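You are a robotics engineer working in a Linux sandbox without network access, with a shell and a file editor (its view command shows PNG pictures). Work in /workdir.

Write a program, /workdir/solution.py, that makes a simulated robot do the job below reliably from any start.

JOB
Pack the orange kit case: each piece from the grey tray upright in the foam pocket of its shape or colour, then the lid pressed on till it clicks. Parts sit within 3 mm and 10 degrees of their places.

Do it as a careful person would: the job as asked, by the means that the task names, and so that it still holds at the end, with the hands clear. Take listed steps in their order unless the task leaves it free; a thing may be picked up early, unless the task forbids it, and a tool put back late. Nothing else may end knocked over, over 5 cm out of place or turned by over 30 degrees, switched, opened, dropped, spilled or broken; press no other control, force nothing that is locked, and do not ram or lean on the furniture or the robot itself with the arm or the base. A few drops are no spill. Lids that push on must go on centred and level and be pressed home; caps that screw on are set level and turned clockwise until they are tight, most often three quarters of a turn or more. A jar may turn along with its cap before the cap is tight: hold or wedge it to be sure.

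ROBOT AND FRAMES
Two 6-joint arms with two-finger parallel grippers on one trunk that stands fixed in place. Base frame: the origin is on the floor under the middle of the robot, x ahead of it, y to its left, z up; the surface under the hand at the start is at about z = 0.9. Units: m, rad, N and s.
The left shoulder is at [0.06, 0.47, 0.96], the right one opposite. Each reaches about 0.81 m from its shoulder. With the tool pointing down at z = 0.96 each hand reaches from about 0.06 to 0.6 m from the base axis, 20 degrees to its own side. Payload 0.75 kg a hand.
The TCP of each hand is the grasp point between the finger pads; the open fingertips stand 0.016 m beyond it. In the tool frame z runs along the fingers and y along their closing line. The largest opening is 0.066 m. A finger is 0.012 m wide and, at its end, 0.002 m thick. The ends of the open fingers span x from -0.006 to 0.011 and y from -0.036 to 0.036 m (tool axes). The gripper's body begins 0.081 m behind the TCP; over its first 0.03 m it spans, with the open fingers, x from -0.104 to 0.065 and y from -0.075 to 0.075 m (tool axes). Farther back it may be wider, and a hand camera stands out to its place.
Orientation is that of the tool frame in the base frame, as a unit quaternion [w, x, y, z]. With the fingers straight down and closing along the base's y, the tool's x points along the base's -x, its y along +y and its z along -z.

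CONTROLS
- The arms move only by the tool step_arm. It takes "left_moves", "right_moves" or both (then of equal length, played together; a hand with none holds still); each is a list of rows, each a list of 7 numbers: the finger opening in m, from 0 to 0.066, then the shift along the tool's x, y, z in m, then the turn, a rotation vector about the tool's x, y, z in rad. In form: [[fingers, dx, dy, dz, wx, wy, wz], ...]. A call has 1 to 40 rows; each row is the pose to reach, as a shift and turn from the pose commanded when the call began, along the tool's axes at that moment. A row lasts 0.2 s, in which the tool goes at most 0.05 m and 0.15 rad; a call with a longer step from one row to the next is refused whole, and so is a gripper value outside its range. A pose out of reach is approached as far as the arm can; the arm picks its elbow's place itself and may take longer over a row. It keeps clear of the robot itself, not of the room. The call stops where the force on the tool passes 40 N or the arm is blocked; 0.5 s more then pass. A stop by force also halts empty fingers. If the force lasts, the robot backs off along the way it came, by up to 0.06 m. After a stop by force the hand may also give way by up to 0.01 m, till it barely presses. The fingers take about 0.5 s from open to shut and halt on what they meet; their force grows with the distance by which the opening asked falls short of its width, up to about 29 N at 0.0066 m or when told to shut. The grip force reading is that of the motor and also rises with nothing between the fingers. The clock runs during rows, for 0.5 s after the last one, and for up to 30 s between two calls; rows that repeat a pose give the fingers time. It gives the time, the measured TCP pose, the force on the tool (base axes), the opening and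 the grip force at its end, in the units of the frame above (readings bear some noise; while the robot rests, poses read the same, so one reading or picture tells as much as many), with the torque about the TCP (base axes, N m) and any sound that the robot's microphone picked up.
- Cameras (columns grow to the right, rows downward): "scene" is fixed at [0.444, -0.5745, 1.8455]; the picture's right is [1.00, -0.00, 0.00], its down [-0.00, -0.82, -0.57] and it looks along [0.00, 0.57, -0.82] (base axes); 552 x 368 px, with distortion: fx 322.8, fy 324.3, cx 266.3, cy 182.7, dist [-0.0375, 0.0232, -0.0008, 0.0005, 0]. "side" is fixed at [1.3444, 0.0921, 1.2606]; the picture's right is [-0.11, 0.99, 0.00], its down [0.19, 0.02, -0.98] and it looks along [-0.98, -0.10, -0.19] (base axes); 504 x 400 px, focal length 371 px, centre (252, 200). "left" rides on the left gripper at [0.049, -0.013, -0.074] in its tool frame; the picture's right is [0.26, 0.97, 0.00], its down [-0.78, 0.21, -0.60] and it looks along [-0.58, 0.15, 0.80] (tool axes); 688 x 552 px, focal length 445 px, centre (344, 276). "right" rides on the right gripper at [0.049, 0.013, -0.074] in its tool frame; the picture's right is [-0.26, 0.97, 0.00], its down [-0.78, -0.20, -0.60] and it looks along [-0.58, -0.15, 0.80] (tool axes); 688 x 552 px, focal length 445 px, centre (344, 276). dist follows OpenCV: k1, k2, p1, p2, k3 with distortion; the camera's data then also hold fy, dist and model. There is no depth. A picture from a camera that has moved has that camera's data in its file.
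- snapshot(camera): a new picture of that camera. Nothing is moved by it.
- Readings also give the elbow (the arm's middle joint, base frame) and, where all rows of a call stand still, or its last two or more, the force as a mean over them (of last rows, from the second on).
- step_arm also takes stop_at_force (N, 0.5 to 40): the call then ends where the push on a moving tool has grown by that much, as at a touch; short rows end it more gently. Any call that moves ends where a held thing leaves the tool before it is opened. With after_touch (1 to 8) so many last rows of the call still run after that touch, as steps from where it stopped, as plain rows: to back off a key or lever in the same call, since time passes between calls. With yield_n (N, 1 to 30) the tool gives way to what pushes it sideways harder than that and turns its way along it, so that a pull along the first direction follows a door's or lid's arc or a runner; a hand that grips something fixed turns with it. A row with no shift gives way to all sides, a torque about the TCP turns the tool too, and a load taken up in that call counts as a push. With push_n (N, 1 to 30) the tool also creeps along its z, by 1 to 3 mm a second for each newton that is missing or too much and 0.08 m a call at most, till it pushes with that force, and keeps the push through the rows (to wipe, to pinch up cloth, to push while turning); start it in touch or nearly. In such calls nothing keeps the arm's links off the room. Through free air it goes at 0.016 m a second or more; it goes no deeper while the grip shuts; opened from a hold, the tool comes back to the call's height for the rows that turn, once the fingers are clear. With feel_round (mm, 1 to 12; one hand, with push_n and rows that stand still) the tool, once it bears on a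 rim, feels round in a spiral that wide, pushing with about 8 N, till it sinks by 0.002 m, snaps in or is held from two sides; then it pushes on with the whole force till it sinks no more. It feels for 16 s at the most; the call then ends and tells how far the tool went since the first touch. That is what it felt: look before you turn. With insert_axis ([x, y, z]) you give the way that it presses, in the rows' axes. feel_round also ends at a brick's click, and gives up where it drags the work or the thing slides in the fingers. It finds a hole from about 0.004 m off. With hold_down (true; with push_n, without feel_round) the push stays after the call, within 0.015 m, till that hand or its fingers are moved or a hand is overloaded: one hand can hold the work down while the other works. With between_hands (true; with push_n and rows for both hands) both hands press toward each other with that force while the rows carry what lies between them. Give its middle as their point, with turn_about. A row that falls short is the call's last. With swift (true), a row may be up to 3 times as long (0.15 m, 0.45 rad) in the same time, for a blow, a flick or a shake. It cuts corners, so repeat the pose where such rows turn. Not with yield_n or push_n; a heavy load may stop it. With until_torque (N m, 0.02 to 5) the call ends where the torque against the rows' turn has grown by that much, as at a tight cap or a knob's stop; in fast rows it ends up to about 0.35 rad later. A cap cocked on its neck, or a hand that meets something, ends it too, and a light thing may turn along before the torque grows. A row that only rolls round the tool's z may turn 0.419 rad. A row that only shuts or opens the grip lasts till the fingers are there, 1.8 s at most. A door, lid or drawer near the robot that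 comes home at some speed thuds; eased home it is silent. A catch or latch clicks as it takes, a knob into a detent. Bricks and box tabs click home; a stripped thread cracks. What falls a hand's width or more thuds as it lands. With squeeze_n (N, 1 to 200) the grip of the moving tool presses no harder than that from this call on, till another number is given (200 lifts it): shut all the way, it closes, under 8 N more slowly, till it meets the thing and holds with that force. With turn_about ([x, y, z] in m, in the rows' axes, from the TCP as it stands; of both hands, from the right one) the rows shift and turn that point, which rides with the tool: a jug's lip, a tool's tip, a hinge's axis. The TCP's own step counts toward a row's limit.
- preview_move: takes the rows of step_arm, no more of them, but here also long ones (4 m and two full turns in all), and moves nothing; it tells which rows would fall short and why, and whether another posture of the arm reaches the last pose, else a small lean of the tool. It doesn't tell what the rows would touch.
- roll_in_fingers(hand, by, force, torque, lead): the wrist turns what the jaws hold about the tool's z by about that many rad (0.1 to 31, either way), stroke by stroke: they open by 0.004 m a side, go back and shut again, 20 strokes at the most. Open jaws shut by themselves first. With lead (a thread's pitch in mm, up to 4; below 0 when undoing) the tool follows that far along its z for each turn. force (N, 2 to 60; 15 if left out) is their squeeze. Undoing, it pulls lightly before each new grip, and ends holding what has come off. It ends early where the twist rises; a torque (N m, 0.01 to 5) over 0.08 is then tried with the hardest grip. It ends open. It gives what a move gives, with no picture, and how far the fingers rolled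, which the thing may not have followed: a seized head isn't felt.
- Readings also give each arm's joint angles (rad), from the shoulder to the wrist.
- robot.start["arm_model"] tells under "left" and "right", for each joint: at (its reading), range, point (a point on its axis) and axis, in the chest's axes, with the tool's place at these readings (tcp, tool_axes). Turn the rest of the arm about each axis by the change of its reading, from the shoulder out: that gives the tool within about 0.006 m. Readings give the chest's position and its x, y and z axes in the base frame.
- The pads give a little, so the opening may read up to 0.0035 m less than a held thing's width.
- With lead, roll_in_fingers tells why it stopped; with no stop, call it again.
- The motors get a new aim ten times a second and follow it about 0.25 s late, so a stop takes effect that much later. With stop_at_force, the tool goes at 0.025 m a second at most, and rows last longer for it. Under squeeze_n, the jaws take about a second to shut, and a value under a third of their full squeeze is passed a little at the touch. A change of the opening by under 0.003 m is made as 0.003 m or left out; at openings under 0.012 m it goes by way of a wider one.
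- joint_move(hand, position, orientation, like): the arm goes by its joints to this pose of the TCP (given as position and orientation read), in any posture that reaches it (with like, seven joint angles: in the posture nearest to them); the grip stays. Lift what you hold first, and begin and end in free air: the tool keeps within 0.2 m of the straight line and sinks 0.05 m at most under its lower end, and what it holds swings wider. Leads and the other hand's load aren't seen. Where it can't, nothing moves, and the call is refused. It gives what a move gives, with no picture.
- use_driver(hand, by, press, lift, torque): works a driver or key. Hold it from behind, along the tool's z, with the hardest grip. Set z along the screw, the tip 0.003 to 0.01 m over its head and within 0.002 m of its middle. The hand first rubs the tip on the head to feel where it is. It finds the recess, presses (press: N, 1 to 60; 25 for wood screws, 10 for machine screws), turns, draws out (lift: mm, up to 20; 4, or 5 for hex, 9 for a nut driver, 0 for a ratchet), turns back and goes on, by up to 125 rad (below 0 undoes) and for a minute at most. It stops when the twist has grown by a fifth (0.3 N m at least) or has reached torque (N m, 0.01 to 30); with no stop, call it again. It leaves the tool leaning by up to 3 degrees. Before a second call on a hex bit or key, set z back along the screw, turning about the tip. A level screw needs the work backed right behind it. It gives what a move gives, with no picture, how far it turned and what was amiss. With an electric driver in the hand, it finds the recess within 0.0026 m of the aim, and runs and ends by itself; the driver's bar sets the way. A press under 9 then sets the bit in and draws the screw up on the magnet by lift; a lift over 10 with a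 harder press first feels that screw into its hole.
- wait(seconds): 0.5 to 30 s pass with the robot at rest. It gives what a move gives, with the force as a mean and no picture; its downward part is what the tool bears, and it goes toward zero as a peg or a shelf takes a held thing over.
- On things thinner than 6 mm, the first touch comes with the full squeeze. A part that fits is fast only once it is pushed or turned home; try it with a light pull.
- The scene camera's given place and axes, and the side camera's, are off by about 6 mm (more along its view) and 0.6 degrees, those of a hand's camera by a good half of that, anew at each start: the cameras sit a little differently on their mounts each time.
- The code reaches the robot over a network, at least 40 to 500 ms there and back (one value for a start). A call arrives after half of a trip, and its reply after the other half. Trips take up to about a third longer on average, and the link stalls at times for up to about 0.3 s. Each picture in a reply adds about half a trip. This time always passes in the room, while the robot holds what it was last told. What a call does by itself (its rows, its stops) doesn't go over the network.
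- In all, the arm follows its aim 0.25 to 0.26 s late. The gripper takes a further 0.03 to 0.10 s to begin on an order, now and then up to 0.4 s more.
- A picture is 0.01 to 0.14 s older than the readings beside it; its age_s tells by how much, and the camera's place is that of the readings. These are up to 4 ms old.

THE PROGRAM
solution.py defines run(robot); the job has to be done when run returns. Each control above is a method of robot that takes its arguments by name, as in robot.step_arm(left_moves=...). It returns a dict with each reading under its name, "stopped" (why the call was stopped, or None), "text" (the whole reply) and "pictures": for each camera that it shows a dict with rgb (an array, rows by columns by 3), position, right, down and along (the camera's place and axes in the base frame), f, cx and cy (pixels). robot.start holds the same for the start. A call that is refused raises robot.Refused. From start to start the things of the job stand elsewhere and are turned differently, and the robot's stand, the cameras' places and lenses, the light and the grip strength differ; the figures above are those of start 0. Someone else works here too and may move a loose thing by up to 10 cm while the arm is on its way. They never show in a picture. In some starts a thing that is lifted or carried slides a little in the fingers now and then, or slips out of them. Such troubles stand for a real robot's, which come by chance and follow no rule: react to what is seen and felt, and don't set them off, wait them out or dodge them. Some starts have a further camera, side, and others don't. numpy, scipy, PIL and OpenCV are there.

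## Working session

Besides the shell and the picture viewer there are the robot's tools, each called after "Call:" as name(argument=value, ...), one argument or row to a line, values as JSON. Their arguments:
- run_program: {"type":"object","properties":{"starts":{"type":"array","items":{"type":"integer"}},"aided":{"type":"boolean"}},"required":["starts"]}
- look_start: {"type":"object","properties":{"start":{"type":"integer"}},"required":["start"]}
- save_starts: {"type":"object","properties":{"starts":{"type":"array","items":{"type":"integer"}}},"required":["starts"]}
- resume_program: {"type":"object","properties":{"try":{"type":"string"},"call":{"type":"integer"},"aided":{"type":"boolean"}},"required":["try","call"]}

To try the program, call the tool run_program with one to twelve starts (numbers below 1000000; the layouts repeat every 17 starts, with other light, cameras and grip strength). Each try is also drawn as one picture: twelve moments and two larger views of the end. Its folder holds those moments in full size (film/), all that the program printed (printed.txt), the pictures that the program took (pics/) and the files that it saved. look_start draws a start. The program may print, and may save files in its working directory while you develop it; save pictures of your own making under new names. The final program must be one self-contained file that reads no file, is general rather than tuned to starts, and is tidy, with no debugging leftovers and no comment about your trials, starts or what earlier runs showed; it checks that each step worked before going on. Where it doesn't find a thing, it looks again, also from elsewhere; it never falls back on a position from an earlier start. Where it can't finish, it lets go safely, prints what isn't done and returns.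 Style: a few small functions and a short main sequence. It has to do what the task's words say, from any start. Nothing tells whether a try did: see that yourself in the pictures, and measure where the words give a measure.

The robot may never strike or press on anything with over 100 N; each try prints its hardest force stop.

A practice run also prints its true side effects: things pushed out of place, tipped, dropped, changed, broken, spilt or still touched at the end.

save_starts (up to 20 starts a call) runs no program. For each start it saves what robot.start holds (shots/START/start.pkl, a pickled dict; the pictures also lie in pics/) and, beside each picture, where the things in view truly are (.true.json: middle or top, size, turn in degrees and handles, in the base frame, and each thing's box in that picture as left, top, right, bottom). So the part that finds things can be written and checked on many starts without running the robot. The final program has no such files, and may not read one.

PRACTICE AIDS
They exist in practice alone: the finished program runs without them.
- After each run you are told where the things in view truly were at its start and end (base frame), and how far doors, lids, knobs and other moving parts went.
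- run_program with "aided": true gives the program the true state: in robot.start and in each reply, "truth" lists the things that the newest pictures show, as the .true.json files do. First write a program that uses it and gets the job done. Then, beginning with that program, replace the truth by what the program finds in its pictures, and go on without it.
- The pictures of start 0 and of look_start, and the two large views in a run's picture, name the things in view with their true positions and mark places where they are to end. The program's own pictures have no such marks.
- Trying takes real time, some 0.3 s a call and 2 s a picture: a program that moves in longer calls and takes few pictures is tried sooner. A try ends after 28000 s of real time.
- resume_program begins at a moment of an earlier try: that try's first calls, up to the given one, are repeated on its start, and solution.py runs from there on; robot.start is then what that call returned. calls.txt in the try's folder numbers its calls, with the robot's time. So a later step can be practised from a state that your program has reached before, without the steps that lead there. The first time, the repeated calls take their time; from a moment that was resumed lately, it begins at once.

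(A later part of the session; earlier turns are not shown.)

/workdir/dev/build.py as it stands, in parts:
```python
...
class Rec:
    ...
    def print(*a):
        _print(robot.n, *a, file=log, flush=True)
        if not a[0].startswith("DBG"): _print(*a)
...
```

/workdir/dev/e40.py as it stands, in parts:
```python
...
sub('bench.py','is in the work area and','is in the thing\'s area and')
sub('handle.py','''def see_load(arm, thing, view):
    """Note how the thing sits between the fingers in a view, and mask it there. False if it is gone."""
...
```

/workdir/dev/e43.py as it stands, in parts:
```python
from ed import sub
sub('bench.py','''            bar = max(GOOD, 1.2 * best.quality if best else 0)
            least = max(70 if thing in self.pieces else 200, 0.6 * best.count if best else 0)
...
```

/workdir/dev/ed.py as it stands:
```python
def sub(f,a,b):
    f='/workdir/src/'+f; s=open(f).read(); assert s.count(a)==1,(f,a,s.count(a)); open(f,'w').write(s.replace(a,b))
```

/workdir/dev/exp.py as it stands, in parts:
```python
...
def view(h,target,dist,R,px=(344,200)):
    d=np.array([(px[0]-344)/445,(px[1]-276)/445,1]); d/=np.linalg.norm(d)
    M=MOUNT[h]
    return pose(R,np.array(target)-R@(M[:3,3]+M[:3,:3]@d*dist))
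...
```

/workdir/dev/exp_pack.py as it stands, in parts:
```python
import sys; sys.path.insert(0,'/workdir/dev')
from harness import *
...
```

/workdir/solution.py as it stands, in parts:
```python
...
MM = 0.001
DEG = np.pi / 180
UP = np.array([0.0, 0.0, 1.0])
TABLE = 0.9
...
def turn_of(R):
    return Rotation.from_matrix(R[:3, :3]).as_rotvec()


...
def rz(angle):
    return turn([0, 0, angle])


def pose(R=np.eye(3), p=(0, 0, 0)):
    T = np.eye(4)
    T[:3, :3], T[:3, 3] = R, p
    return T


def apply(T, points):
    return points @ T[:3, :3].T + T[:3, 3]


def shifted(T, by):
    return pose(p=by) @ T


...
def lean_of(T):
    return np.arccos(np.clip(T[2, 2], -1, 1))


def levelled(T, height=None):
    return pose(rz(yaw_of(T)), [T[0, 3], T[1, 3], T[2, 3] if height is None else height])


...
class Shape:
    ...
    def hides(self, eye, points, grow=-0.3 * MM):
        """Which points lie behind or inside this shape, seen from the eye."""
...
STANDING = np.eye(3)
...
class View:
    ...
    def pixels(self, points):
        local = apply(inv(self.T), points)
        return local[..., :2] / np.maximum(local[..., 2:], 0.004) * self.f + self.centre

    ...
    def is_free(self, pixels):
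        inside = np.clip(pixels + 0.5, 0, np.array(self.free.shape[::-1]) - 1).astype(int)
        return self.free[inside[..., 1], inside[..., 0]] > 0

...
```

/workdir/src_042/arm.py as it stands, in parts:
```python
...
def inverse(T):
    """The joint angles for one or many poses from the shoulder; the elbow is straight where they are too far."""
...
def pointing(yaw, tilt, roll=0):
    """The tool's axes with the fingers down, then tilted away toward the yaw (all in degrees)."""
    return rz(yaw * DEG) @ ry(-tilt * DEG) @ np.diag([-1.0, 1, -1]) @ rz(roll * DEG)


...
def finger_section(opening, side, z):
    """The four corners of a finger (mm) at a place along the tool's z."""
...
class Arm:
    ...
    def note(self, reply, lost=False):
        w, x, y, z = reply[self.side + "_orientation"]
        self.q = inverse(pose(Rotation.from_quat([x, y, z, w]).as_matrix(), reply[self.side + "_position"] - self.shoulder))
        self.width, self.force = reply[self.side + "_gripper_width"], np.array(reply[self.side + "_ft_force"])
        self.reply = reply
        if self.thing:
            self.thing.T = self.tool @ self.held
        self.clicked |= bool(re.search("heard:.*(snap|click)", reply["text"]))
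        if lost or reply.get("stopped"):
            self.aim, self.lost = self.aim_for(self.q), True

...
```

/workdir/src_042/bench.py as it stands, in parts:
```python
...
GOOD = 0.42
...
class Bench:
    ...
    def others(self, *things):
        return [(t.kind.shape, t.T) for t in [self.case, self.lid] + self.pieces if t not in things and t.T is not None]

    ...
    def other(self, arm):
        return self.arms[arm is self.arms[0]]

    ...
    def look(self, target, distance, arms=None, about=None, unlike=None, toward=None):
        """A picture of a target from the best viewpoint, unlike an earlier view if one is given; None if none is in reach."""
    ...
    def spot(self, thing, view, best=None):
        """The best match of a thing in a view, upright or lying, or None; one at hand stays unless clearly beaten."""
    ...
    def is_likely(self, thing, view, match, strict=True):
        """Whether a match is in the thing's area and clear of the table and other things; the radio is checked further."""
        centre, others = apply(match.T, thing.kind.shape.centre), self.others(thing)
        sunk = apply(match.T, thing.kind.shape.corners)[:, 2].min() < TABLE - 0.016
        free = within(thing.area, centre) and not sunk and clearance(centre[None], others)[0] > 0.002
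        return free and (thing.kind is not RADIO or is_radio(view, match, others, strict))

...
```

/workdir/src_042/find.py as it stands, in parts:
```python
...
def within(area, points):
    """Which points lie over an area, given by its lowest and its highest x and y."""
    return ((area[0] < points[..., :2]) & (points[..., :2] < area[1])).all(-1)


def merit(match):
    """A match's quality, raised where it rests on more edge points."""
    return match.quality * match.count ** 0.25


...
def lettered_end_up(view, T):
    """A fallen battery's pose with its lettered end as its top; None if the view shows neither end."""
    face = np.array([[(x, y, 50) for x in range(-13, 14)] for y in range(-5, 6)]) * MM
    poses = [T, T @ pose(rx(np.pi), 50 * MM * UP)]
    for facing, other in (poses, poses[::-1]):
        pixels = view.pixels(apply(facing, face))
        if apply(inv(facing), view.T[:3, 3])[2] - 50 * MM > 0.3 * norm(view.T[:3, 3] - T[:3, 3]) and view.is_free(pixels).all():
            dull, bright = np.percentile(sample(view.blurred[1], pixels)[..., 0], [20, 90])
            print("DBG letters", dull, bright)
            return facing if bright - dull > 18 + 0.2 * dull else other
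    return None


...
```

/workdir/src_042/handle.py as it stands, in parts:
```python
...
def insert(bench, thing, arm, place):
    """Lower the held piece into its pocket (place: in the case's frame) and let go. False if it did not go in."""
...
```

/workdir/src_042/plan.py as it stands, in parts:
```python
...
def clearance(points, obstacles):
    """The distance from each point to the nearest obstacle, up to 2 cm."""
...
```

```bash
sed -n 860,1230p /workdir/solution.py
```

```text
                  for side in (90, -90) for slant in range(0, 360 // kind.folds, 5)]
    return [Grasp(pose(R, place * MM - R @ [FINGERTIP[0], 0, depth]), width * MM, cost + (depth > 0.005))
            for R, width, place, cost in holds for depth in (0.004, 0.011)]


def clearance(points, obstacles):
    """The distance from each point to the nearest obstacle, up to 2 cm."""
    gap = np.full(points.shape[:-1], 0.02)
    for shape, T in obstacles:
        near = norm(points - apply(T, shape.centre), axis=-1) < shape.radius + 0.02
        gap[near] = np.minimum(gap[near], shape.distance(apply(inv(T), points[near])))
    return gap


def room_for(tools, opening, kind, T, obstacles, area):
    """The room to spare round the gripper at each tool pose; toward the area's borders, unknown things may stand."""
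    local = gripper_points(opening)
    points = np.einsum("nij,kj->nki", tools[:, :3, :3], local) + tools[:, None, :3, 3]
    tips = local[:, 2] > 0
    floor = np.where(tips, apply(T, kind.shape.corners)[:, 2].min(), TABLE + 0.01)
    known = np.minimum(area[0] + [-0.2, 0.05], T[:2, 3] - 0.05), np.maximum(area[1] - [0.1, 0.07], T[:2, 3] + 0.05)
    gap = np.minimum(points[..., 2] - np.where(within(known, points), floor, TABLE + 0.07), clearance(points, obstacles))
    gap = np.minimum(gap, clearance(points, [(kind.shape, T)]) + np.where(local[:, 2] > -0.025, 0.005, 0.002))
    return (gap - np.where(tips, 0.002, 0.006)).min(1)


def reach_costs(arm, kind, choices, T, lift, obstacles, area, leeway):
    """For each choice of grasp of a thing at pose T: what it costs this arm at best, and the tool's pose then."""
    turns = np.array([pose(rz(2 * np.pi * k / kind.folds)) for k in range(kind.folds)])
    tools = (T @ turns)[:, None] @ np.array([g.T for g in choices])
    q = arm.joints_for(tools)
    spare = np.minimum(slack(q), slack(arm.joints_for(shifted(tools, lift * UP))))
    cost = 0.06 / (abs(spare) + 0.04) + 0.15 * q[..., 3] ** 2 + 0.05 * q[..., 5] ** 2 + (tools[..., 2, 1] / 0.2) ** 2
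    tilt = np.arccos(np.clip(-tools[..., 2, 2], -1, 1)) / (45 * DEG)
    cost += 0.5 * tilt ** 2 + 0.6 * tilt ** 4
    cost[(spare < 0) | (tools[..., 2, 2] > -0.3) | (abs(tools[..., 2, 1]) > 0.45)] = np.inf
    for width in {g.width for g in choices}:
        test = np.isfinite(cost) & [g.width == width for g in choices]
        room = room_for(tools[test], min(width + 2 * PLAY, OPEN), kind, T, obstacles, area) + leeway
        cost[test] += np.where(room > 0, 0.008 / (abs(room) + 0.002), np.inf)
    best = cost.argmin(0), np.arange(len(choices))
    return cost[best] + [g.cost / 2 for g in choices], tools[best]


def plan(arms, kind, start, goals, stops, obstacles, area, leeway=0):
    """The first hop of the cheapest way from start to a goal, setting the thing down at stops where that helps."""
    states, choices = [start] + goals + stops, grasps(kind)
    lifts = [0.04] + [(0.04 if kind is LID else 0.055) - 4 * leeway] * len(goals) + [0.03] * len(stops)
    costs, tools = zip(*(reach_costs(arm, kind, choices, T, lift, obstacles, area, leeway)
                         for T, lift in zip(states, lifts) for arm in arms))
    costs = np.reshape(costs, (len(states), -1))
    hops = (costs[:, None] + costs).min(2) + 3
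    np.fill_diagonal(hops, np.inf)
    to_go = np.array([np.inf] + [0] * len(goals) + [np.inf] * len(stops))
    for _ in range(2):
        to_go = np.minimum(to_go, (hops + to_go).min(1))
    to = (hops[0] + to_go).argmin()
    if np.isinf(total := hops[0, to] + to_go[to]):
        return None
    arm, grasp = divmod((costs[0] + costs[to]).argmin(), len(choices))
    pick, place = tools[arm][grasp], tools[to * len(arms) + arm][grasp]
    return Hop(arms[arm], pick, place @ inv(pick) @ start, choices[grasp].width, to <= len(goals), total)


# ---------------------------------------------------------------- keeping track of things

GOOD = 0.42
LOOSE = [0.05, 0.05, 0.1, 0.006, 0.006, 0.003]


class Thing:
    """A thing of the kit.

    seat: its place in the case; T: its pose, None while not found; view: the last one that showed it;
    near, area: where to look for it first, and where at all; origins: where it has been picked up;
    doubts: where it seemed to be but was not.
    """

    def __init__(self, kind, x=0, y=0, z=0):
        self.kind, self.seat = kind, pose(p=np.array([x, y, z]) * MM)
        self.T, self.view, self.origins, self.doubts = None, None, [], []
        self.near, self.area = np.array([0.45, 0.3, TABLE]), REACH
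        self.packed, self.setbacks = False, 0

    @property
    def centre(self):
        return apply(self.T, self.kind.shape.centre)

    def forget(self):
        self.doubts.append(self.centre)
        self.T = self.view = None

    @property
    def may_be_reversed(self):
        return self.kind is BATTERY and lean_of(self.T) > 45 * DEG


def tidy_pose(kind, T):
    """A round thing's pose, spun about its axis so that its y is level."""
    if kind.folds < 24:
        return T
    across = unit(np.cross(UP, T[:3, 2])) if lean_of(T) > 1e-3 else np.array([0, 1.0, 0])
    across = unit(across - T[:3, 2] * (across @ T[:3, 2]))
    return pose(np.c_[np.cross(across, T[:3, 2]), across, T[:3, 2]], T[:3, 3])


class Bench:
    """The robot's arms and what they know of the things on the table."""

    def __init__(self, robot):
        self.robot, self.arms, self.active = robot, [Arm(robot, side) for side in SHOULDERS], None
        self.case, self.lid = Thing(CASE), Thing(LID, z=LID_SEAT)
        self.case.near, self.lid.near = np.array([0.5, -0.05, TABLE]), np.array([0.48, -0.33, TABLE])
        self.pieces = [Thing(*pocket, POCKET_FLOOR) for pocket in POCKETS]
        self.bare = None

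    def others(self, *things):
        return [(t.kind.shape, t.T) for t in [self.case, self.lid] + self.pieces if t not in things and t.T is not None]

    def place_case(self, T):
        """Note where the case stands; what is packed goes with it."""
        was, self.case.T = self.case.T, levelled(T, TABLE)
        for piece in self.pieces:
            if piece.packed:
                piece.T = self.case.T @ inv(was) @ piece.T

    def see_case(self, views, load=None):
        """The case's pose as the hands' views show it; None if it is not near where it was."""
        spread, others = [0.005, 0.005, 0.03, 0.01, 0.01, 0.002], self.others(self.case, load)
        for reach in (12, 60)[:3 - len(views)]:
            match = fit(views, CASE.shape, self.case.T, spread, others, reach)
            last = fit(views[-1:], CASE.shape, match.T, [1e-4] * 6, others)
            if match.quality > 0.42 and match.count > 70 and (last.quality > 0.3 or last.count < 50):
                self.place_case(match.T)
                return match.T
        return None

    def find_case(self):
        """Search for the case after it has been moved; it is taken to be where it was if it can't be found."""
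        was, packed = self.case.T, [(piece, piece.T) for piece in self.pieces if piece.packed]
        for thing in [self.case] + [piece for piece, _ in packed]:
            thing.T = thing.view = None
        self.case.near = was[:3, 3]
        found = self.locate(self.case)
        now, self.case.T = self.case.T, was
        for piece, T in packed:
            piece.T = T
        self.place_case(now if found else was)
        return found

    def other(self, arm):
        return self.arms[arm is self.arms[0]]

    def use(self, arm):
        """Send the other arm home before this one moves."""
        self.other(arm).park()
        self.active = arm

    def look(self, target, distance, arms=None, about=None, unlike=None, toward=None):
        """A picture of a target from the best viewpoint, unlike an earlier view if one is given; None if none is in reach."""
        best = np.inf, None, None
        for arm in arms or self.arms:
            poses, q = arm.viewpoints(target, distance)
            eyes = (poses @ arm.camera)[:, :3, 3]
            rays = unit(eyes - target)
            cost = 0.15 * norm(q - arm.q, axis=1) + 2 * abs(rays[:, 2] - 0.88) + 0.4 * (arm is not self.active)
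            if toward is not None:
                cost += 0.6 * norm(q - toward, axis=1)
            if about and about.may_be_reversed:
                cost -= 5 * abs(rays @ about.T[:3, 2])
            for shape, T in self.others(about) if about in self.pieces else ():
                cost += 0.3 * shape.hides(apply(inv(T), target - 0.01 * UP), apply(inv(T), eyes), 0.004) * (shape.radius < 0.1)
            if arm.thing:
                marks = apply(self.case.T if self.case.T is not None else pose(p=target), CASE.shape.edges[::8, :3])
                cost += [4 - 4 * arm.view.placed(T @ arm.camera).sees(marks, ()).mean() for T in poses]
            if unlike is not None:
                cost += step(rays @ unit(unlike.T[:3, 3] - target), np.cos(0.6), 1)
            if len(cost) and cost.min() < best[0]:
                best = cost.min(), arm, poses[cost.argmin()]
        if (arm := best[1]) is None:
            return self.look(target, distance + 0.05, arms, about, unlike, toward) if distance < 0.4 else None
        self.use(arm)
        if not arm.thing:
            arm.opening = OPEN
        arm.travel(best[2])
        return arm.snapshot()

    def spot(self, thing, view, best=None):
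        """The best match of a thing in a view, upright or lying, or None; one at hand stays unless clearly beaten."""
        least = 70 if thing in self.pieces else 200
        for upright in (True, False) if thing.kind.rests else (True,):
            if best is None or best.quality < 0.67 or best.count < 2 * least:
                bar = 1.2 * merit(best) if best else 0
                best = next((m for m in spot(view, thing.kind, self.others(thing), upright, thing.area) if merit(m) > bar
                             and m.quality > GOOD and m.count > least and self.is_likely(thing, view, m)), best)
        return best

    def is_likely(self, thing, view, match, strict=True):
        """Whether a match is in the thing's area and clear of the table and other things; the radio is checked further."""
        centre, others = apply(match.T, thing.kind.shape.centre), self.others(thing)
        sunk = apply(match.T, thing.kind.shape.corners)[:, 2].min() < TABLE - 0.016
        free = within(thing.area, centre) and not sunk and clearance(centre[None], others)[0] > 0.002
        return free and (thing.kind is not RADIO or is_radio(view, match, others, strict))

    def discover(self, thing, view):
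        """Note a thing that shows in a view; the more often it was seen there in vain, the clearer it must be."""
        if not (match := self.spot(thing, view)):
            return
        doubts = sum(norm(apply(match.T, thing.kind.shape.centre) - doubt) < 0.045 for doubt in thing.doubts)
        if match.quality > GOOD + 0.06 * min(doubts, 2):
            thing.T, thing.view = match.T, view

    def search(self, near, things):
        """Look over the table, outward from a place, until these things are found."""
        xs, ys = (np.arange(low + 0.08, high - 0.07, 0.04) for low, high in things[0].area.T)
        places = np.array([(x, y, TABLE + 0.02) for x in xs for y in ys])
        looks, view = np.zeros(len(places)), None
        for _ in range(30):
            missing = [thing for thing in things if thing.T is None]
            if not missing:
                return True
            target = places[(norm(places - near, axis=1) + 0.2 * looks).argmin()]
            looks += norm(places - target, axis=1) < 0.05
            if (view := self.look(target, 0.32, unlike=view)) is None:
                continue
            looks += np.all([view.is_free(view.pixels(places + [0.025 * x, 0.025 * y, 0.02 * x * y]))
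                             for x in (-1, 1) for y in (-1, 1)], axis=0) & (norm(places - target, axis=1) < 0.2)
            for thing in missing:
                self.discover(thing, view)
        for thing in things:
            thing.doubts.clear()
        return all(thing.T is not None for thing in things)

    def refine(self, thing, view, match):
        """Take over a match in a new view. True if the thing's last view agrees, which makes its pose exact."""
        shape, others, last = thing.kind.shape, self.others(thing), thing.view
        gap = apply(match.T, shape.centre) - thing.centre
        thing.T, thing.view = match.T, view
        for share in (0, 1)[:1 + (norm(gap) < 0.009)] if last else ():
            views = [last.placed(shifted(last.T, share * gap)), view]
            if (both := fit(views, shape, match.T, LOOSE, others, 8)).quality > max(0.8 * match.quality, 0.38):
                if lean_of(both.T) < 3 * DEG:
                    both = fit(views, shape, levelled(both.T), [1e-4, 1e-4] + LOOSE[2:], others)
                thing.T, thing.near = tidy_pose(thing.kind, both.T), apply(both.T, shape.centre)
                return True
        return False

    def review(self, view, but):
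        """Check the other loose pieces in a view: forget those that are not there any more, note those that turn up."""
        for piece in (p for p in self.pieces if not p.packed and p not in [but] + [arm.thing for arm in self.arms]):
            if piece.T is not None:
                match = fit([view], piece.kind.shape, piece.T, LOOSE, self.others(piece), 16)
                if match.count > 120 and match.quality > GOOD:
                    self.refine(piece, view, match)
                elif match.count > 120 and match.quality < 0.25:
                    piece.forget()
            if piece.T is None:
                self.discover(piece, view)

    def locate(self, thing):
        """Look at a thing until two views agree on its pose; search for it if it is not where it was."""
        righted = False
        for _ in range(7):
            if thing.T is None and not self.search(thing.near, [thing]):
                return False
            view = self.look(thing.centre, 0.14 + thing.kind.shape.radius, about=thing, unlike=thing.view)
            match = view and fit([view], thing.kind.shape, thing.T, LOOSE, self.others(thing), 20)
            if view and (other := self.spot(thing, view, match)) is not match:
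                match, righted = other, False
            if not match or match.quality < 0.3 or not self.is_likely(thing, view, match, strict=False):
                thing.forget()
                continue
            exact = self.refine(thing, view, match)
            self.review(view, thing)
            if thing.may_be_reversed and (T := lettered_end_up(view, thing.T)) is not None:
                thing.T, righted = T, True
            if exact and (righted or not thing.may_be_reversed):
                return True
        return False


# ---------------------------------------------------------------- picking up and setting down

PINCH = np.array([0.003, 0, 0.005])
OVER_RIM = TABLE + 0.013  # just above the tray's rim
IN_HAND = [0.01, 0.08, 0.02, 0.004, 0.001, 0.004]  # how a thing may slide between the fingers


def load_pose(view, kind, held):
    """A held thing's pose in the tool's frame: where it was, unless the view shows that it has slid, or slid far."""
    def fit_from(T, spread=IN_HAND, reach=24):
        return fit([view], kind.shape, T, spread, reach=reach, pivot=PINCH)

    def worth(match):
        gripped = kind.shape.distance(apply(inv(match.T), np.array([PINCH, FINGERTIP]))).min() < 5 * MM
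        return merit(match) * gripped * (abs(apply(match.T @ inv(held), PINCH)[1]) < 2 * MM)

    kept, slid = fit_from(held, [0.005] * 3 + [0.001] * 3, 0), fit_from(held)
    best = slid if slid.quality > 1.03 * kept.quality else kept
    if best.quality > 0.58 or kind is LID:
        return best.T
    tried = [fit_from(twisted(held, [0, pitch * DEG, 0, x * MM, 0, z * MM], PINCH))
             for pitch in range(-30, 31, 10) for x in range(-15, 16, 5) for z in range(0, 25, 6)]
    far = max((fit_from(match.T) for match in sorted(tried, key=worth)[-8:]), key=worth)
    clearer = far.quality > 1.4 * max(best.quality, 0.3) and worth(far) > 1.42 * worth(best)
    return far.T if clearer else best.T


def still_holds(arm):
    """Whether the load is still between the fingers; if not, it is to be searched for under the hand."""
    if (thing := arm.thing) and arm.width < 0.008:
        arm.grip(OPEN)
        thing.near, thing.T, thing.view = levelled(arm.tool, TABLE)[:3, 3], None, None
    return arm.thing is not None


def see_load(arm, view):
    """Note how the held thing sits between the fingers in a view, and mask it there. False if it is gone."""
    if not still_holds(arm):
        return False
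    thing = arm.thing
    arm.hold(thing, load_pose(view.placed(arm.camera), thing.kind, arm.held))
    view.cover(apply(thing.T, thing.kind.shape.corners), 4)
    return True


def shut_on(arm, thing, width):
    """Shut the fingers on a thing; low fingers that hold too much may have the tray's rim too, and take it higher up."""
    arm.grip(0)
    rise = min(OVER_RIM, thing.centre[2] - 0.003) - arm.lowest(arm.tool)
    if arm.width > width + MM and rise > MM:
        arm.grip(width + 2 * PLAY)
        arm.settle(shifted(arm.tool, rise * UP), MM)
        arm.grip(0)
    return -0.005 < arm.width - width < 0.004


def pick(bench, thing, hop):
    """Take a thing and lift it. False if it is not where it was, or the fingers did not get it."""
    arm, grasp, shape = hop.arm, inv(thing.T) @ hop.pick, thing.kind.shape
    bench.use(arm)
    arm.opening = min(hop.width + 2 * PLAY, OPEN)
    arm.travel(shifted(hop.pick, 0.04 * UP))
    match = fit([arm.snapshot()], shape, thing.T, [0.005, 0.005, 0.02, 0.004, 0.004, 0.002], bench.others(thing), 24)
    if match.quality < (0.12 if thing.setbacks else 0.25):
        thing.T = thing.view = None
        return False
    thing.T, target = match.T, match.T @ grasp
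    arm.settle(shifted(target, 0.032 * UP), 2.5 * MM)
    arm.move(target, 0.01, free=False)
    if arm.miss(target) < 7 * MM and arm.force[2] < 10 and arm.settle(target, 2.3 * MM, tries=4):
        thing.origins.append(thing.T)
        if shut_on(arm, thing, hop.width):
            held = inv(arm.tool) @ thing.T
            arm.hold(thing, shifted(held, (inv(grasp) - held)[:3, 3] * [0, 1, 0]))
            arm.move(arm.raised(arm.tool), 0.015)
            return see_load(arm, arm.snapshot())
    release(arm, thing, max(hop.width, arm.width * (arm.opening == 0)))
    return False


def release(arm, thing, width):
    """Open the fingers a little and lift them off."""
    arm.grip(width + 2 * PLAY)
    arm.move(arm.raised(shifted(arm.tool, 0.02 * UP)), 0.012, free=False)
    thing.near, thing.view = thing.centre, None


def within_reach(bench, arm, places):
    """The first place, or if the load has slid so that it is out of reach, the easiest like turn of any; else None."""
    thing, grasp = arm.thing, Grasp(inv(arm.held), arm.width, 0)
```

```bash
sed -n 1230,1580p /workdir/solution.py
```

```text
    thing, grasp = arm.thing, Grasp(inv(arm.held), arm.width, 0)
    if slack(arm.joints_for(places[0] @ grasp.T)) > -0.02:
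        return places[0]
    costs, tools = zip(*(reach_costs(arm, thing.kind, [grasp], T, 0.03, bench.others(thing), thing.area, 0.003)
                         for T in places))
    return tools[np.argmin(costs)][0] @ arm.held if np.isfinite(costs).any() else None


def set_down(bench, arm, places):
    """Put the held thing down, at the first of these places if the arm gets there. False if it was lost on the way."""
    thing, place = arm.thing, places[0]
    for attempt in range(3):
        bench.use(arm)
        if (reached := within_reach(bench, arm, places)) is not None:
            place = reached
        arm.travel(shifted(place, 0.025 * UP) @ inv(arm.held))
        if not see_load(arm, arm.snapshot()):
            return False
        if attempt == 2 or within_reach(bench, arm, [place]) is place:
            arm.settle(shifted(place, 0.008 * UP) @ inv(arm.held), 2 * MM, arm.held[:3, 3])
            arm.move(shifted(place, -0.002 * UP) @ inv(arm.held), 0.004, free=False)
            if norm((thing.T - place)[:3, 3]) < 0.007:
                break
            places = places[1:] + places[:1]
    release(arm, thing, arm.width)
    return True


def feel_round(arm):
    """Press down lightly and feel round for the way in."""
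    rows, down = [[0.0] * 7] * 5, (arm.aim[:3, :3].T @ -UP).tolist()
    arm.note(arm.robot.step_arm(**{arm.side + "_moves": rows}, push_n=10, feel_round=4, insert_axis=down), lost=True)


def bring_over(bench, arm, place):
    """Look at the case with the piece in hand and bring the piece over its place there. Gives the case as seen."""
    def hover():
        return bench.case.T @ levelled(place, (FOAM_TOP + 9) * MM) @ inv(arm.held)

    view = bench.look(apply(bench.case.T, place[:3, 3] * [0.8, 0.5, 2]), 0.21, [arm], toward=arm.joints_for(hover()))
    if not (view and see_load(arm, view)):
        return None
    if bench.see_case([view], arm.thing) is None:
        bench.find_case()
    elif slack(arm.joints_for(hover())) > -0.02:
        arm.travel(hover())
        if see_load(arm, close := arm.snapshot()):
            return bench.see_case([view, close], arm.thing)
    return None


def insert(bench, thing, arm, place):
    """Lower the held piece into its pocket (place: in the case's frame) and let go. False if it did not go in."""
    def tool_at(height):
        return case @ levelled(place, height * MM) @ inv(arm.held)

    def depth():
        return FOAM_TOP - (inv(case) @ thing.T)[2, 3] / MM

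    for attempt in range(5):
        over = arm.thing and within_reach(bench, arm, [bench.case.T @ levelled(place, (FOAM_TOP + 9) * MM)])
        if over is None:
            break
        place = levelled(inv(bench.case.T) @ over, POCKET_FLOOR * MM)
        if (case := bring_over(bench, arm, place)) is None:
            continue
        if arm.settle(tool_at(FOAM_TOP + 5), 1.2 * MM, arm.held[:3, 3]) or depth() > -9:
            arm.move(tool_at(FOAM_TOP - 9), 0.004, free=False)
        if attempt > 0 and depth() < -6:
            break
        if attempt > 0 and depth() < 1.5:
            feel_round(arm)
        if depth() > 1.5:
            arm.move(tool_at(POCKET_FLOOR + 3), 0.005, free=False)
        if depth() > 6:
            release(arm, thing, arm.width)
            thing.T, thing.packed = bench.case.T @ place, True
            return True
    return False


# ---------------------------------------------------------------- the lid

RIM = np.array([[1, 1, 0], [1, -1, 0], [-1, 1, 0], [-1, -1, 0]]) * [0.115, 0.072, 0]


def stand_by(bench, watcher):
    """Bring the free hand to where its camera sees two sides of the case from its own side."""
    target = apply(bench.case.T, 0.035 * UP)
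    poses, q = watcher.viewpoints(target, 0.34)
    rays = unit((poses @ watcher.camera)[:, :3, 3] - target)
    wanted = unit(np.array([-1, np.sign(watcher.shoulder[1]), 1.1]))
    watcher.opening = OPEN
    watcher.travel(poses[(rays @ wanted - 0.03 * norm(q - watcher.q, axis=1)).argmax()])


def rim_gaps(bench, T):
    """How far the corners of a lid at this pose stand above the case's rim."""
    return apply(inv(bench.case.T) @ T, RIM)[:, 2] - LID_SEAT * MM


def watch(bench, arm, watcher, place):
    """Note where the free hand sees the held lid. False if it is not there."""
    if not still_holds(arm):
        return False
    view = watcher.snapshot()
    view.cover(apply(arm.tool, gripper_points(arm.width)), 1)
    starts = [shifted(arm.tool @ twisted(arm.held, [0, pitch * DEG, 0, 0, 0, 0], PINCH), rise * MM * UP)
              for pitch in (0, -8, 8) for rise in (0, -12, 12)] + [bench.case.T @ place]
    matches = [fit([view], LID.shape, T, [0.04] * 3 + [0.006] * 3, reach=24) for T in starts]
    match = max(matches, key=lambda m: (rim_gaps(bench, m.T).min() > -0.007) * (m.quality + 0.03 * (m is matches[0])))
    if match.quality > 0.2:
        arm.hold(bench.lid, inv(arm.tool) @ match.T)
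    return match.quality > 0.2


def hook_on(bench, arm, watcher, place, corner):
    """Dip one corner of the lid beside the foam, draw it in and lay the lid level. False if sight is lost."""
    def tool_at(out, height, tilt=1):
        outward = np.sign(corner)
        R = turn(np.cross(UP, outward * [2, 3, 0]) * tilt * DEG)
        lid = pose(R, corner - R @ corner + out * MM * outward)
        return bench.case.T @ levelled(place, height * MM) @ lid @ inv(arm.held)

    def hover(*stage):
        arm.settle(tool_at(*stage), 2.5 * MM, apply(arm.held, RIM), tries=3)
        return watch(bench, arm, watcher, place)

    if not hover(0, 70, 0) or bench.see_case([watcher.view]) is None:
        return False
    for _ in range(4):
        if not hover(3, 34):
            return False
        if arm.miss(tool_at(3, 34), apply(arm.held, RIM)) < 4 * MM:
            break
    path = [arm.tool, tool_at(3, 21), tool_at(-6, 21), tool_at(-6, 13, 0), tool_at(0, 10, 0)]
    arm.drive([arm.leg(A, B, 0.003) for A, B in zip(path, path[1:])], free=False)
    return watch(bench, arm, watcher, place)


def press_home(arm):
    """Bear down on the lid, harder and harder, until it clicks."""
    rest = arm.q
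    for force in range(10, 45, 5):
        if arm.clicked or not arm.play([arm.aim_for(rest, force=force)] * 3):
            break
    arm.play([arm.aim_for(rest)] * 3)


def fit_lid(bench, lid, arm, place):
    """Put the held lid on the case (place: in the case's frame), press it home and let go. False if it is not on."""
    watcher, arm.clicked = bench.other(arm), False
    stand_by(bench, watcher)
    if bench.see_case([watcher.snapshot()]) is None:
        bench.find_case()
        return False
    arm.travel(bench.case.T @ levelled(place, 70 * MM) @ inv(arm.held))
    for corner in RIM[[0, 1, 0, 2]]:
        if arm.clicked or not (still_holds(arm) and hook_on(bench, arm, watcher, place, corner)):
            break
        if np.ptp([*rim_gaps(bench, lid.T), 0]) < 6.5 * MM:
            press_home(arm)
    if arm.clicked:
        release(arm, lid, arm.width)
        lid.packed = True
    watcher.park()
    return lid.packed


# ---------------------------------------------------------------- packing

PIECE_AREA, LID_AREA = np.array([[[-0.3, -0.28], [0.18, 0.63]], [[-0.3, -0.52], [0.18, 0.2]]])  # round the case


def prepare(bench):
    """Find the case, calibrate both arms on it, map the bare table, find the lid and bring the case within reach."""
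    for arm in bench.arms:
        arm.park()
    for _ in range(3):
        scene = View(bench.robot.snapshot(camera="scene")["pictures"]["scene"])
        seen = bench.spot(bench.case, scene)
        bench.case.T = seen and seen.T
        case = levelled(bench.case.T, TABLE) if bench.search(bench.case.near, [bench.case]) else None
        for arm, spread in zip(bench.arms[::-1], (0.01, 0.0002)):
            if case is not None:
                bench.use(arm)
                case = calibrate(arm, case, spread)
        if case is not None:
            bench.case.T, bench.case.view, bench.lid.area = case, None, case[:2, 3] + LID_AREA
            for piece in bench.pieces:
                piece.area = case[:2, 3] + PIECE_AREA
            bench.bare = bare_table(scene.placed(case @ inv(seen.T) @ scene.T) if seen else scene, case)
            bench.locate(bench.lid)
            draw_case_in(bench)
            return True
    return False


def draw_case_in(bench):
    """If the empty case stands far off, hook the shut fingers into a pocket and draw it up to 4 cm nearer."""
    arm, goal = bench.arms[1], max(bench.case.T[0, 3] - 0.04, 0.52)
    for _ in range(3):
        if (pull := np.array([goal - bench.case.T[0, 3], 0, 0]))[0] > -0.012:
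            return
        pocket = apply(bench.case.T, np.array([4, -30, FOAM_TOP - 6]) * MM)
        R = pointing(np.arctan2(*(pocket - arm.shoulder)[1::-1]) / DEG, 35)
        hook = pose(R, pocket - R @ PINCH)
        bench.use(arm)
        arm.opening = 0
        arm.travel(shifted(hook, 0.025 * UP))
        arm.settle(shifted(hook, 0.02 * UP), 1.5 * MM)
        arm.move(hook, 0.005, free=False)
        arm.move(shifted(hook, pull - [0.008, 0, 0]), 0.005, free=False)
        arm.move(shifted(arm.tool, [0.003, 0, 0.03]), 0.01, free=False)
        bench.place_case(shifted(bench.case.T, pull))
        if bench.see_case([bench.look(bench.case.centre, 0.27)]) is None:
            bench.find_case()


def stops(bench, thing):
    """Poses in which a thing could rest: the lid turned where it is or was, a piece on the bare table before the case."""
    (points, radius), kind, others = bench.bare, thing.kind, bench.others(thing)
    if kind is LID:
        turned = [levelled(T, TABLE) @ pose(rz(angle * DEG)) for T in [thing.T] + thing.origins for angle in range(-30, 31, 15)]
        return [T for T in turned if clearance(apply(T, kind.shape.edges[:, :3]), others).min() > 0.015]
    if not len(points):
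        return []
    radius = np.minimum(radius, np.min([s.distance(apply(inv(T), points + 0.01 * UP)) for s, T in others], axis=0))
    found, ways = [], [kind.resting(STANDING, yaw * DEG, 0) for yaw in range(0, 360 // kind.folds, 15)]
    if lean_of(thing.T) > 45 * DEG:
        lying = thing.T[:3, :3] if abs(lean_of(thing.T) / DEG - 90) < 20 else kind.rests[0]
        ways += [kind.resting(lying, yaw * DEG, 0) for yaw in range(0, 360, 45)]
    for y in bench.case.T[1, 3] + np.array([-0.09, -0.02, 0.05, 0.12]):
        middle = points[(radius - 0.4 * abs(points[:, 1] - y)).argmax()]
        for T in ways:
            T = shifted(T, middle - apply(T, kind.shape.centre) * [1, 1, 0])
            nearest = norm(apply(T, kind.shape.corners[::3])[:, None, :2] - points[:, :2], axis=2).argmin(1)
            if radius[nearest].min() > 0.012:
                found.append(T)
    return found


def next_hop(bench, thing):
    """The way to carry a piece next: into its pocket, or to a stop where it can be taken hold of anew."""
    route = bench.arms, thing.kind, thing.T, [bench.case.T @ shifted(thing.seat, 0.006 * UP)]
    room = bench.others(thing), thing.area, min(thing.setbacks, 3) * 2.5 * MM
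    hop = plan(*route, [], *room)
    return hop if hop and hop.cost < 9 else plan(*route, stops(bench, thing), *room)


def check_seats(bench, pieces):
    """Look from two sides whether these pieces stand on their pockets' floors; those that don't count as loose."""
    sights, view = [], None
    for _ in range(4):
        middle, distance = np.mean([p.centre for p in pieces], axis=0), 0.2 if len(pieces) == 1 else 0.27
        view = bench.look(middle, distance, about=pieces[0], unlike=view)
        if (seen := view and bench.see_case([view])) is None:
            sights = []
            bench.find_case()
        elif len(sights := sights + [(view, seen)]) == 2:
            break
    views = [view.placed(bench.case.T @ inv(seen) @ view.T) for view, seen in sights]
    for piece in pieces:
        match = fit(views, piece.kind.shape, piece.T, [0.04, 0.04, 0.03, 0.001, 0.001, 0.005], bench.others(piece), 12)
        off = abs(match.T - piece.T)[:3, 3].max()
        if not views or match.quality > 0.28 and off < (3 + min(piece.setbacks, 2)) * MM and lean_of(match.T) < 6 * DEG:
            continue
        if len(pieces) > 1:
            check_seats(bench, [piece])
        else:
            piece.near, piece.T, piece.packed, piece.setbacks = piece.centre, None, False, piece.setbacks + 1


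def claim_seat(bench, thing):
    """Count a piece as packed if it stands in a pocket of its kind already."""
    for other in bench.pieces:
        seat = bench.case.T @ other.seat
        if other.kind is thing.kind and not other.packed and abs(thing.T - seat)[:3, 3].max() < 4 * MM and lean_of(thing.T) < 6 * DEG:
            thing.seat, other.seat = other.seat, thing.seat
            thing.T, thing.packed = pose(levelled(thing.T)[:3, :3], seat[:3, 3]), True
    return thing.packed


def carry(bench, thing):
    """Take a thing into its place or one stop nearer to it. False if that failed; what would not go in is put back."""
    if not bench.locate(thing):
        return False
    if claim_seat(bench, thing):
        return True
    if not (hop := next_hop(bench, thing)):
        thing.T = thing.view = None
        return False
    arm, place, spares = hop.arm, inv(bench.case.T) @ hop.place, stops(bench, thing)
    if not pick(bench, thing, hop):
        return False
    if hop.last and (fit_lid if thing is bench.lid else insert)(bench, thing, arm, place):
        return True
    return arm.thing and set_down(bench, arm, [thing.origins[-1] if hop.last else hop.place] + spares) and not hop.last


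def pack(bench):
    """Put each piece into its pocket; one that gives trouble waits till the others have had their turn."""
    for _ in range(36):
        if all(piece.packed for piece in bench.pieces):
            check_seats(bench, bench.pieces)
        loose = sorted((p for p in bench.pieces if not p.packed and p.setbacks < 7), key=lambda p: p.setbacks)
        if not loose:
            break
        missing = [piece for piece in loose if piece.T is None and piece.setbacks < 4]
        if missing and not bench.search(missing[0].near, missing):
            for piece in missing:
                piece.setbacks += 2 * (piece.T is None)
            continue
        if not carry(bench, piece := loose[0]):
            piece.setbacks += 1
        elif piece.packed:
            check_seats(bench, [piece])
    return all(piece.packed for piece in bench.pieces)


def close(bench):
    for _ in range(7):
        if not bench.lid.packed and not carry(bench, bench.lid):
            bench.lid.setbacks += 1


def withdraw(bench):
    """Put back what a hand still holds, and park both arms."""
    for arm in bench.arms:
        if arm.thing:
            set_down(bench, arm, arm.thing.origins[-1:])
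        arm.park()


def run(robot):
    bench = Bench(robot)
    for _ in range(3):
        try:
            if (bench.bare or prepare(bench)) and pack(bench):
                close(bench)
            break
        except Exception as error:
            print("Interrupted by", repr(error))
        finally:
            withdraw(bench)
    undone = [thing.kind.name for thing in bench.pieces + [bench.lid] if not thing.packed]
    print("Not in place: " + ", ".join(undone) if undone else "The case is packed and its lid has clicked shut.")
```

```bash
cd /workdir; python - <<'E'
import ast,re,collections
s=open('solution.py').read()
t=ast.parse(s)
names=collections.Counter(re.findall(r'[A-Za-z_]\w*',s))
defs=set()
for n in ast.walk(t):
    if isinstance(n,(ast.FunctionDef,ast.ClassDef)): defs.add(n.name)
    if isinstance(n,ast.Name) and isinstance(n.ctx,ast.Store): defs.add(n.id)
    if isinstance(n,ast.Attribute) and isinstance(n.ctx,ast.Store): defs.add(n.attr)
    if isinstance(n,ast.alias): defs.add(n.asname or n.name)
print('once:',[d for d in defs if names[d]<2])
for f in ast.walk(t):
    if isinstance(f,ast.FunctionDef):
        st={n.id for n in ast.walk(f) if isinstance(n,ast.Name) and isinstance(n.ctx,ast.Store)}|{a.arg for a in f.args.args}
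        ld={n.id for n in ast.walk(f) if isinstance(n,ast.Name) and isinstance(n.ctx,ast.Load)}
        u=st-ld-{'_','self'}
        if u: print(f.name,u)
L=s.split('\n')
print([(i+1,len(l)) for i,l in enumerate(L) if len(l)>120].__len__(), max(map(len,L)))
print(sorted([(len(l),i+1) for i,l in enumerate(L) if len(l)>126])[::-1])
print(sorted([(f.end_lineno-f.lineno+1,f.name) for f in ast.walk(t) if isinstance(f,ast.FunctionDef)])[-8:])
E
grep -n -i "dbg\|debug\|open(\|pickle\|truth" solution.py
```

```text
once: ['run']
16 134
[(134, 1507), (134, 719), (128, 1453), (128, 525), (127, 1031)]
[(21, 'check_seats'), (21, 'stops'), (22, 'hook_on'), (22, 'pick'), (22, 'prepare'), (24, 'fit'), (28, 'insert'), (28, 'look')]
```

```bash
cd /workdir; awk 'length>120{print FNR": "$0}' solution.py; cat dev/ed.py
```

```text
459:     """Middles of the patches of a colour that are about that large at that height; of larger ones, also their halves'."""
485:     rests, floor = ([STANDING], TABLE + 0.003 * (shape.radius < 0.1)) if upright else (kind.rests + [STANDING], TABLE + 0.01)
525:         if apply(inv(facing), view.T[:3, 3])[2] - 50 * MM > 0.3 * norm(view.T[:3, 3] - T[:3, 3]) and view.is_free(pixels).all():
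611:     sections = [finger_section(opening, side, z) for z in (16, 8, 0, -8, -16, -24, -33, -42, -54, -68) for side in (1, -1)]
638:         self.home = shifted(pose(rz(0.5 * np.sign(self.shoulder[1]))) @ pose(pointing(0, 0), [0.22, 0, 0.17]), self.shoulder)
642:         self.q = inverse(pose(Rotation.from_quat([x, y, z, w]).as_matrix(), reply[self.side + "_position"] - self.shoulder))
719:         return max(norm(apply(self.tool, point) - apply(T, point), axis=-1).max(), norm(turn_of(inv(T) @ self.tool)) / DEG * 0.5 * MM)
881:     gap = np.minimum(points[..., 2] - np.where(within(known, points), floor, TABLE + 0.07), clearance(points, obstacles))
1019:         """A picture of a target from the best viewpoint, unlike an earlier view if one is given; None if none is in reach."""
1031:                 cost += 0.3 * shape.hides(apply(inv(T), target - 0.01 * UP), apply(inv(T), eyes), 0.004) * (shape.radius < 0.1)
1053:                 best = next((m for m in spot(view, thing.kind, self.others(thing), upright, thing.area) if merit(m) > bar
1058:         """Whether a match is in the thing's area and clear of the table and other things; the radio is checked further."""
1187:     """Shut the fingers on a thing; low fingers that hold too much may have the tray's rim too, and take it higher up."""
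1450:     """Poses in which a thing could rest: the lid turned where it is or was, a piece on the bare table before the case."""
1453:         turned = [levelled(T, TABLE) @ pose(rz(angle * DEG)) for T in [thing.T] + thing.origins for angle in range(-30, 31, 15)]
1507:         if other.kind is thing.kind and not other.packed and abs(thing.T - seat)[:3, 3].max() < 4 * MM and lean_of(thing.T) < 6 * DEG:
def sub(f,a,b):
    f='/workdir/src/'+f; s=open(f).read(); assert s.count(a)==1,(f,a,s.count(a)); open(f,'w').write(s.replace(a,b))
```

```bash
cd /workdir/dev; cat > /tmp/tidy.py <<'E'
import sys; sys.path.insert(0,'/workdir/dev')
from ed import sub
sub('find.py','"""Middles of the patches of a colour that are about that large at that height; of larger ones, also their halves\'."""',
 '"""Middles of the patches of a colour that are about that large at that height; also of larger ones\' halves."""')
sub('find.py','''    rests, floor = ([STANDING], TABLE + 0.003 * (shape.radius < 0.1)) if upright else (kind.rests + [STANDING], TABLE + 0.01)
''','''    rests = [STANDING] if upright else kind.rests + [STANDING]
    floor = TABLE + (0.003 * (shape.radius < 0.1) if upright else 0.01)
''')
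sub('find.py','''        pixels = view.pixels(apply(facing, face))
        if apply(inv(facing), view.T[:3, 3])[2] - 50 * MM > 0.3 * norm(view.T[:3, 3] - T[:3, 3]) and view.is_free(pixels).all():
''','''        pixels, eye = view.pixels(apply(facing, face)), view.T[:3, 3]
        if apply(inv(facing), eye)[2] - 50 * MM > 0.3 * norm(eye - T[:3, 3]) and view.is_free(pixels).all():
''')
sub('arm.py','''    sections = [finger_section(opening, side, z) for z in (16, 8, 0, -8, -16, -24, -33, -42, -54, -68) for side in (1, -1)]
''','''    stations = 16, 8, 0, -8, -16, -24, -33, -42, -54, -68
    sections = [finger_section(opening, side, z) for z in stations for side in (1, -1)]
''')
sub('arm.py','''        self.home = shifted(pose(rz(0.5 * np.sign(self.shoulder[1]))) @ pose(pointing(0, 0), [0.22, 0, 0.17]), self.shoulder)
''','''        outward = pose(rz(0.5 * np.sign(self.shoulder[1])), self.shoulder)
        self.home = outward @ pose(pointing(0, 0), [0.22, 0, 0.17])
''')
sub('arm.py','''        w, x, y, z = reply[self.side + "_orientation"]
        self.q = inverse(pose(Rotation.from_quat([x, y, z, w]).as_matrix(), reply[self.side + "_position"] - self.shoulder))
''','''        (w, x, y, z), position = reply[self.side + "_orientation"], reply[self.side + "_position"]
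        self.q = inverse(pose(Rotation.from_quat([x, y, z, w]).as_matrix(), position - self.shoulder))
''')
sub('arm.py','''        return max(norm(apply(self.tool, point) - apply(T, point), axis=-1).max(), norm(turn_of(inv(T) @ self.tool)) / DEG * 0.5 * MM)
''','''        gap = norm(apply(self.tool, point) - apply(T, point), axis=-1).max()
        return max(gap, norm(turn_of(inv(T) @ self.tool)) / DEG * 0.5 * MM)
''')
sub('plan.py','''    gap = np.minimum(points[..., 2] - np.where(within(known, points), floor, TABLE + 0.07), clearance(points, obstacles))
''','''    height = points[..., 2] - np.where(within(known, points), floor, TABLE + 0.07)
    gap = np.minimum(height, clearance(points, obstacles))
''')
sub('bench.py','"""A picture of a target from the best viewpoint, unlike an earlier view if one is given; None if none is in reach."""',
 '"""A picture of a target from the best viewpoint, unlike an earlier view if given; None if out of reach."""')
sub('bench.py','''                cost += 0.3 * shape.hides(apply(inv(T), target - 0.01 * UP), apply(inv(T), eyes), 0.004) * (shape.radius < 0.1)
''','''                hidden = shape.hides(apply(inv(T), target - 0.01 * UP), apply(inv(T), eyes), 0.004)
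                cost += 0.3 * hidden * (shape.radius < 0.1)
''')
sub('bench.py','''                best = next((m for m in spot(view, thing.kind, self.others(thing), upright, thing.area) if merit(m) > bar
                             and m.quality > GOOD and m.count > least and self.is_likely(thing, view, m)), best)
''','''                matches = spot(view, thing.kind, self.others(thing), upright, thing.area)
                best = next((m for m in matches if merit(m) > bar and m.quality > GOOD and m.count > least
                             and self.is_likely(thing, view, m)), best)
''')
sub('bench.py','"""Whether a match is in the thing\'s area and clear of the table and other things; the radio is checked further."""',
 '"""Whether a match is in the thing\'s area, clear of the table and other things, and has the right look."""')
sub('handle.py','"""Shut the fingers on a thing; low fingers that hold too much may have the tray\'s rim too, and take it higher up."""',
 '"""Shut the fingers on a thing; if they hold too much low down, as with the tray\'s rim, take it higher up."""')
sub('task.py','"""Poses in which a thing could rest: the lid turned where it is or was, a piece on the bare table before the case."""',
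 '"""Poses in which a thing could rest: the lid turned where it is or was, a piece on the bare table."""')
sub('task.py','''        turned = [levelled(T, TABLE) @ pose(rz(angle * DEG)) for T in [thing.T] + thing.origins for angle in range(-30, 31, 15)]
''','''        turned = [levelled(T, TABLE) @ pose(rz(angle * DEG))
                  for T in [thing.T] + thing.origins for angle in range(-30, 31, 15)]
''')
sub('task.py','''        if other.kind is thing.kind and not other.packed and abs(thing.T - seat)[:3, 3].max() < 4 * MM and lean_of(thing.T) < 6 * DEG:
''','''        seated = abs(thing.T - seat)[:3, 3].max() < 4 * MM and lean_of(thing.T) < 6 * DEG
        if seated and other.kind is thing.kind and not other.packed:
''')
E
python /tmp/tidy.py && python build.py && cd .. && awk 'length>120{print FNR": "$0}' solution.py; python -c "import ast;ast.parse(open('/workdir/solution.py').read())"; python -c "import sys;sys.path.insert(0,'/workdir');import solution;print('ok')"; diff -r src src_042 | grep -c '^[<>]'; cp solution.py final_v1.py; grep -n DBG -r src | wc -l; grep -n DBG -r src | grep -v "print(" 
```

```text
ok
47
28
src/handle.py:168:            depth()  # DBGgrep: src/__pycache__/calib.cpython-313.pyc: binary file matches
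grep: src/__pycache__/lid.cpython-313.pyc: binary file matches
grep: src/__pycache__/find.cpython-313.pyc: binary file matches
grep: src/__pycache__/task.cpython-313.pyc: binary file matches
grep: src/__pycache__/handle.cpython-313.pyc: binary file matches
grep: src/__pycache__/bench.cpython-313.pyc: binary file matches
grep: src/__pycache__/calib.cpython-313.pyc: binary file matches
grep: src/__pycache__/lid.cpython-313.pyc: binary file matches
grep: src/__pycache__/find.cpython-313.pyc: binary file matches
grep: src/__pycache__/task.cpython-313.pyc: binary file matches
grep: src/__pycache__/handle.cpython-313.pyc: binary file matches
grep: src/__pycache__/bench.cpython-313.pyc: binary file matches
```

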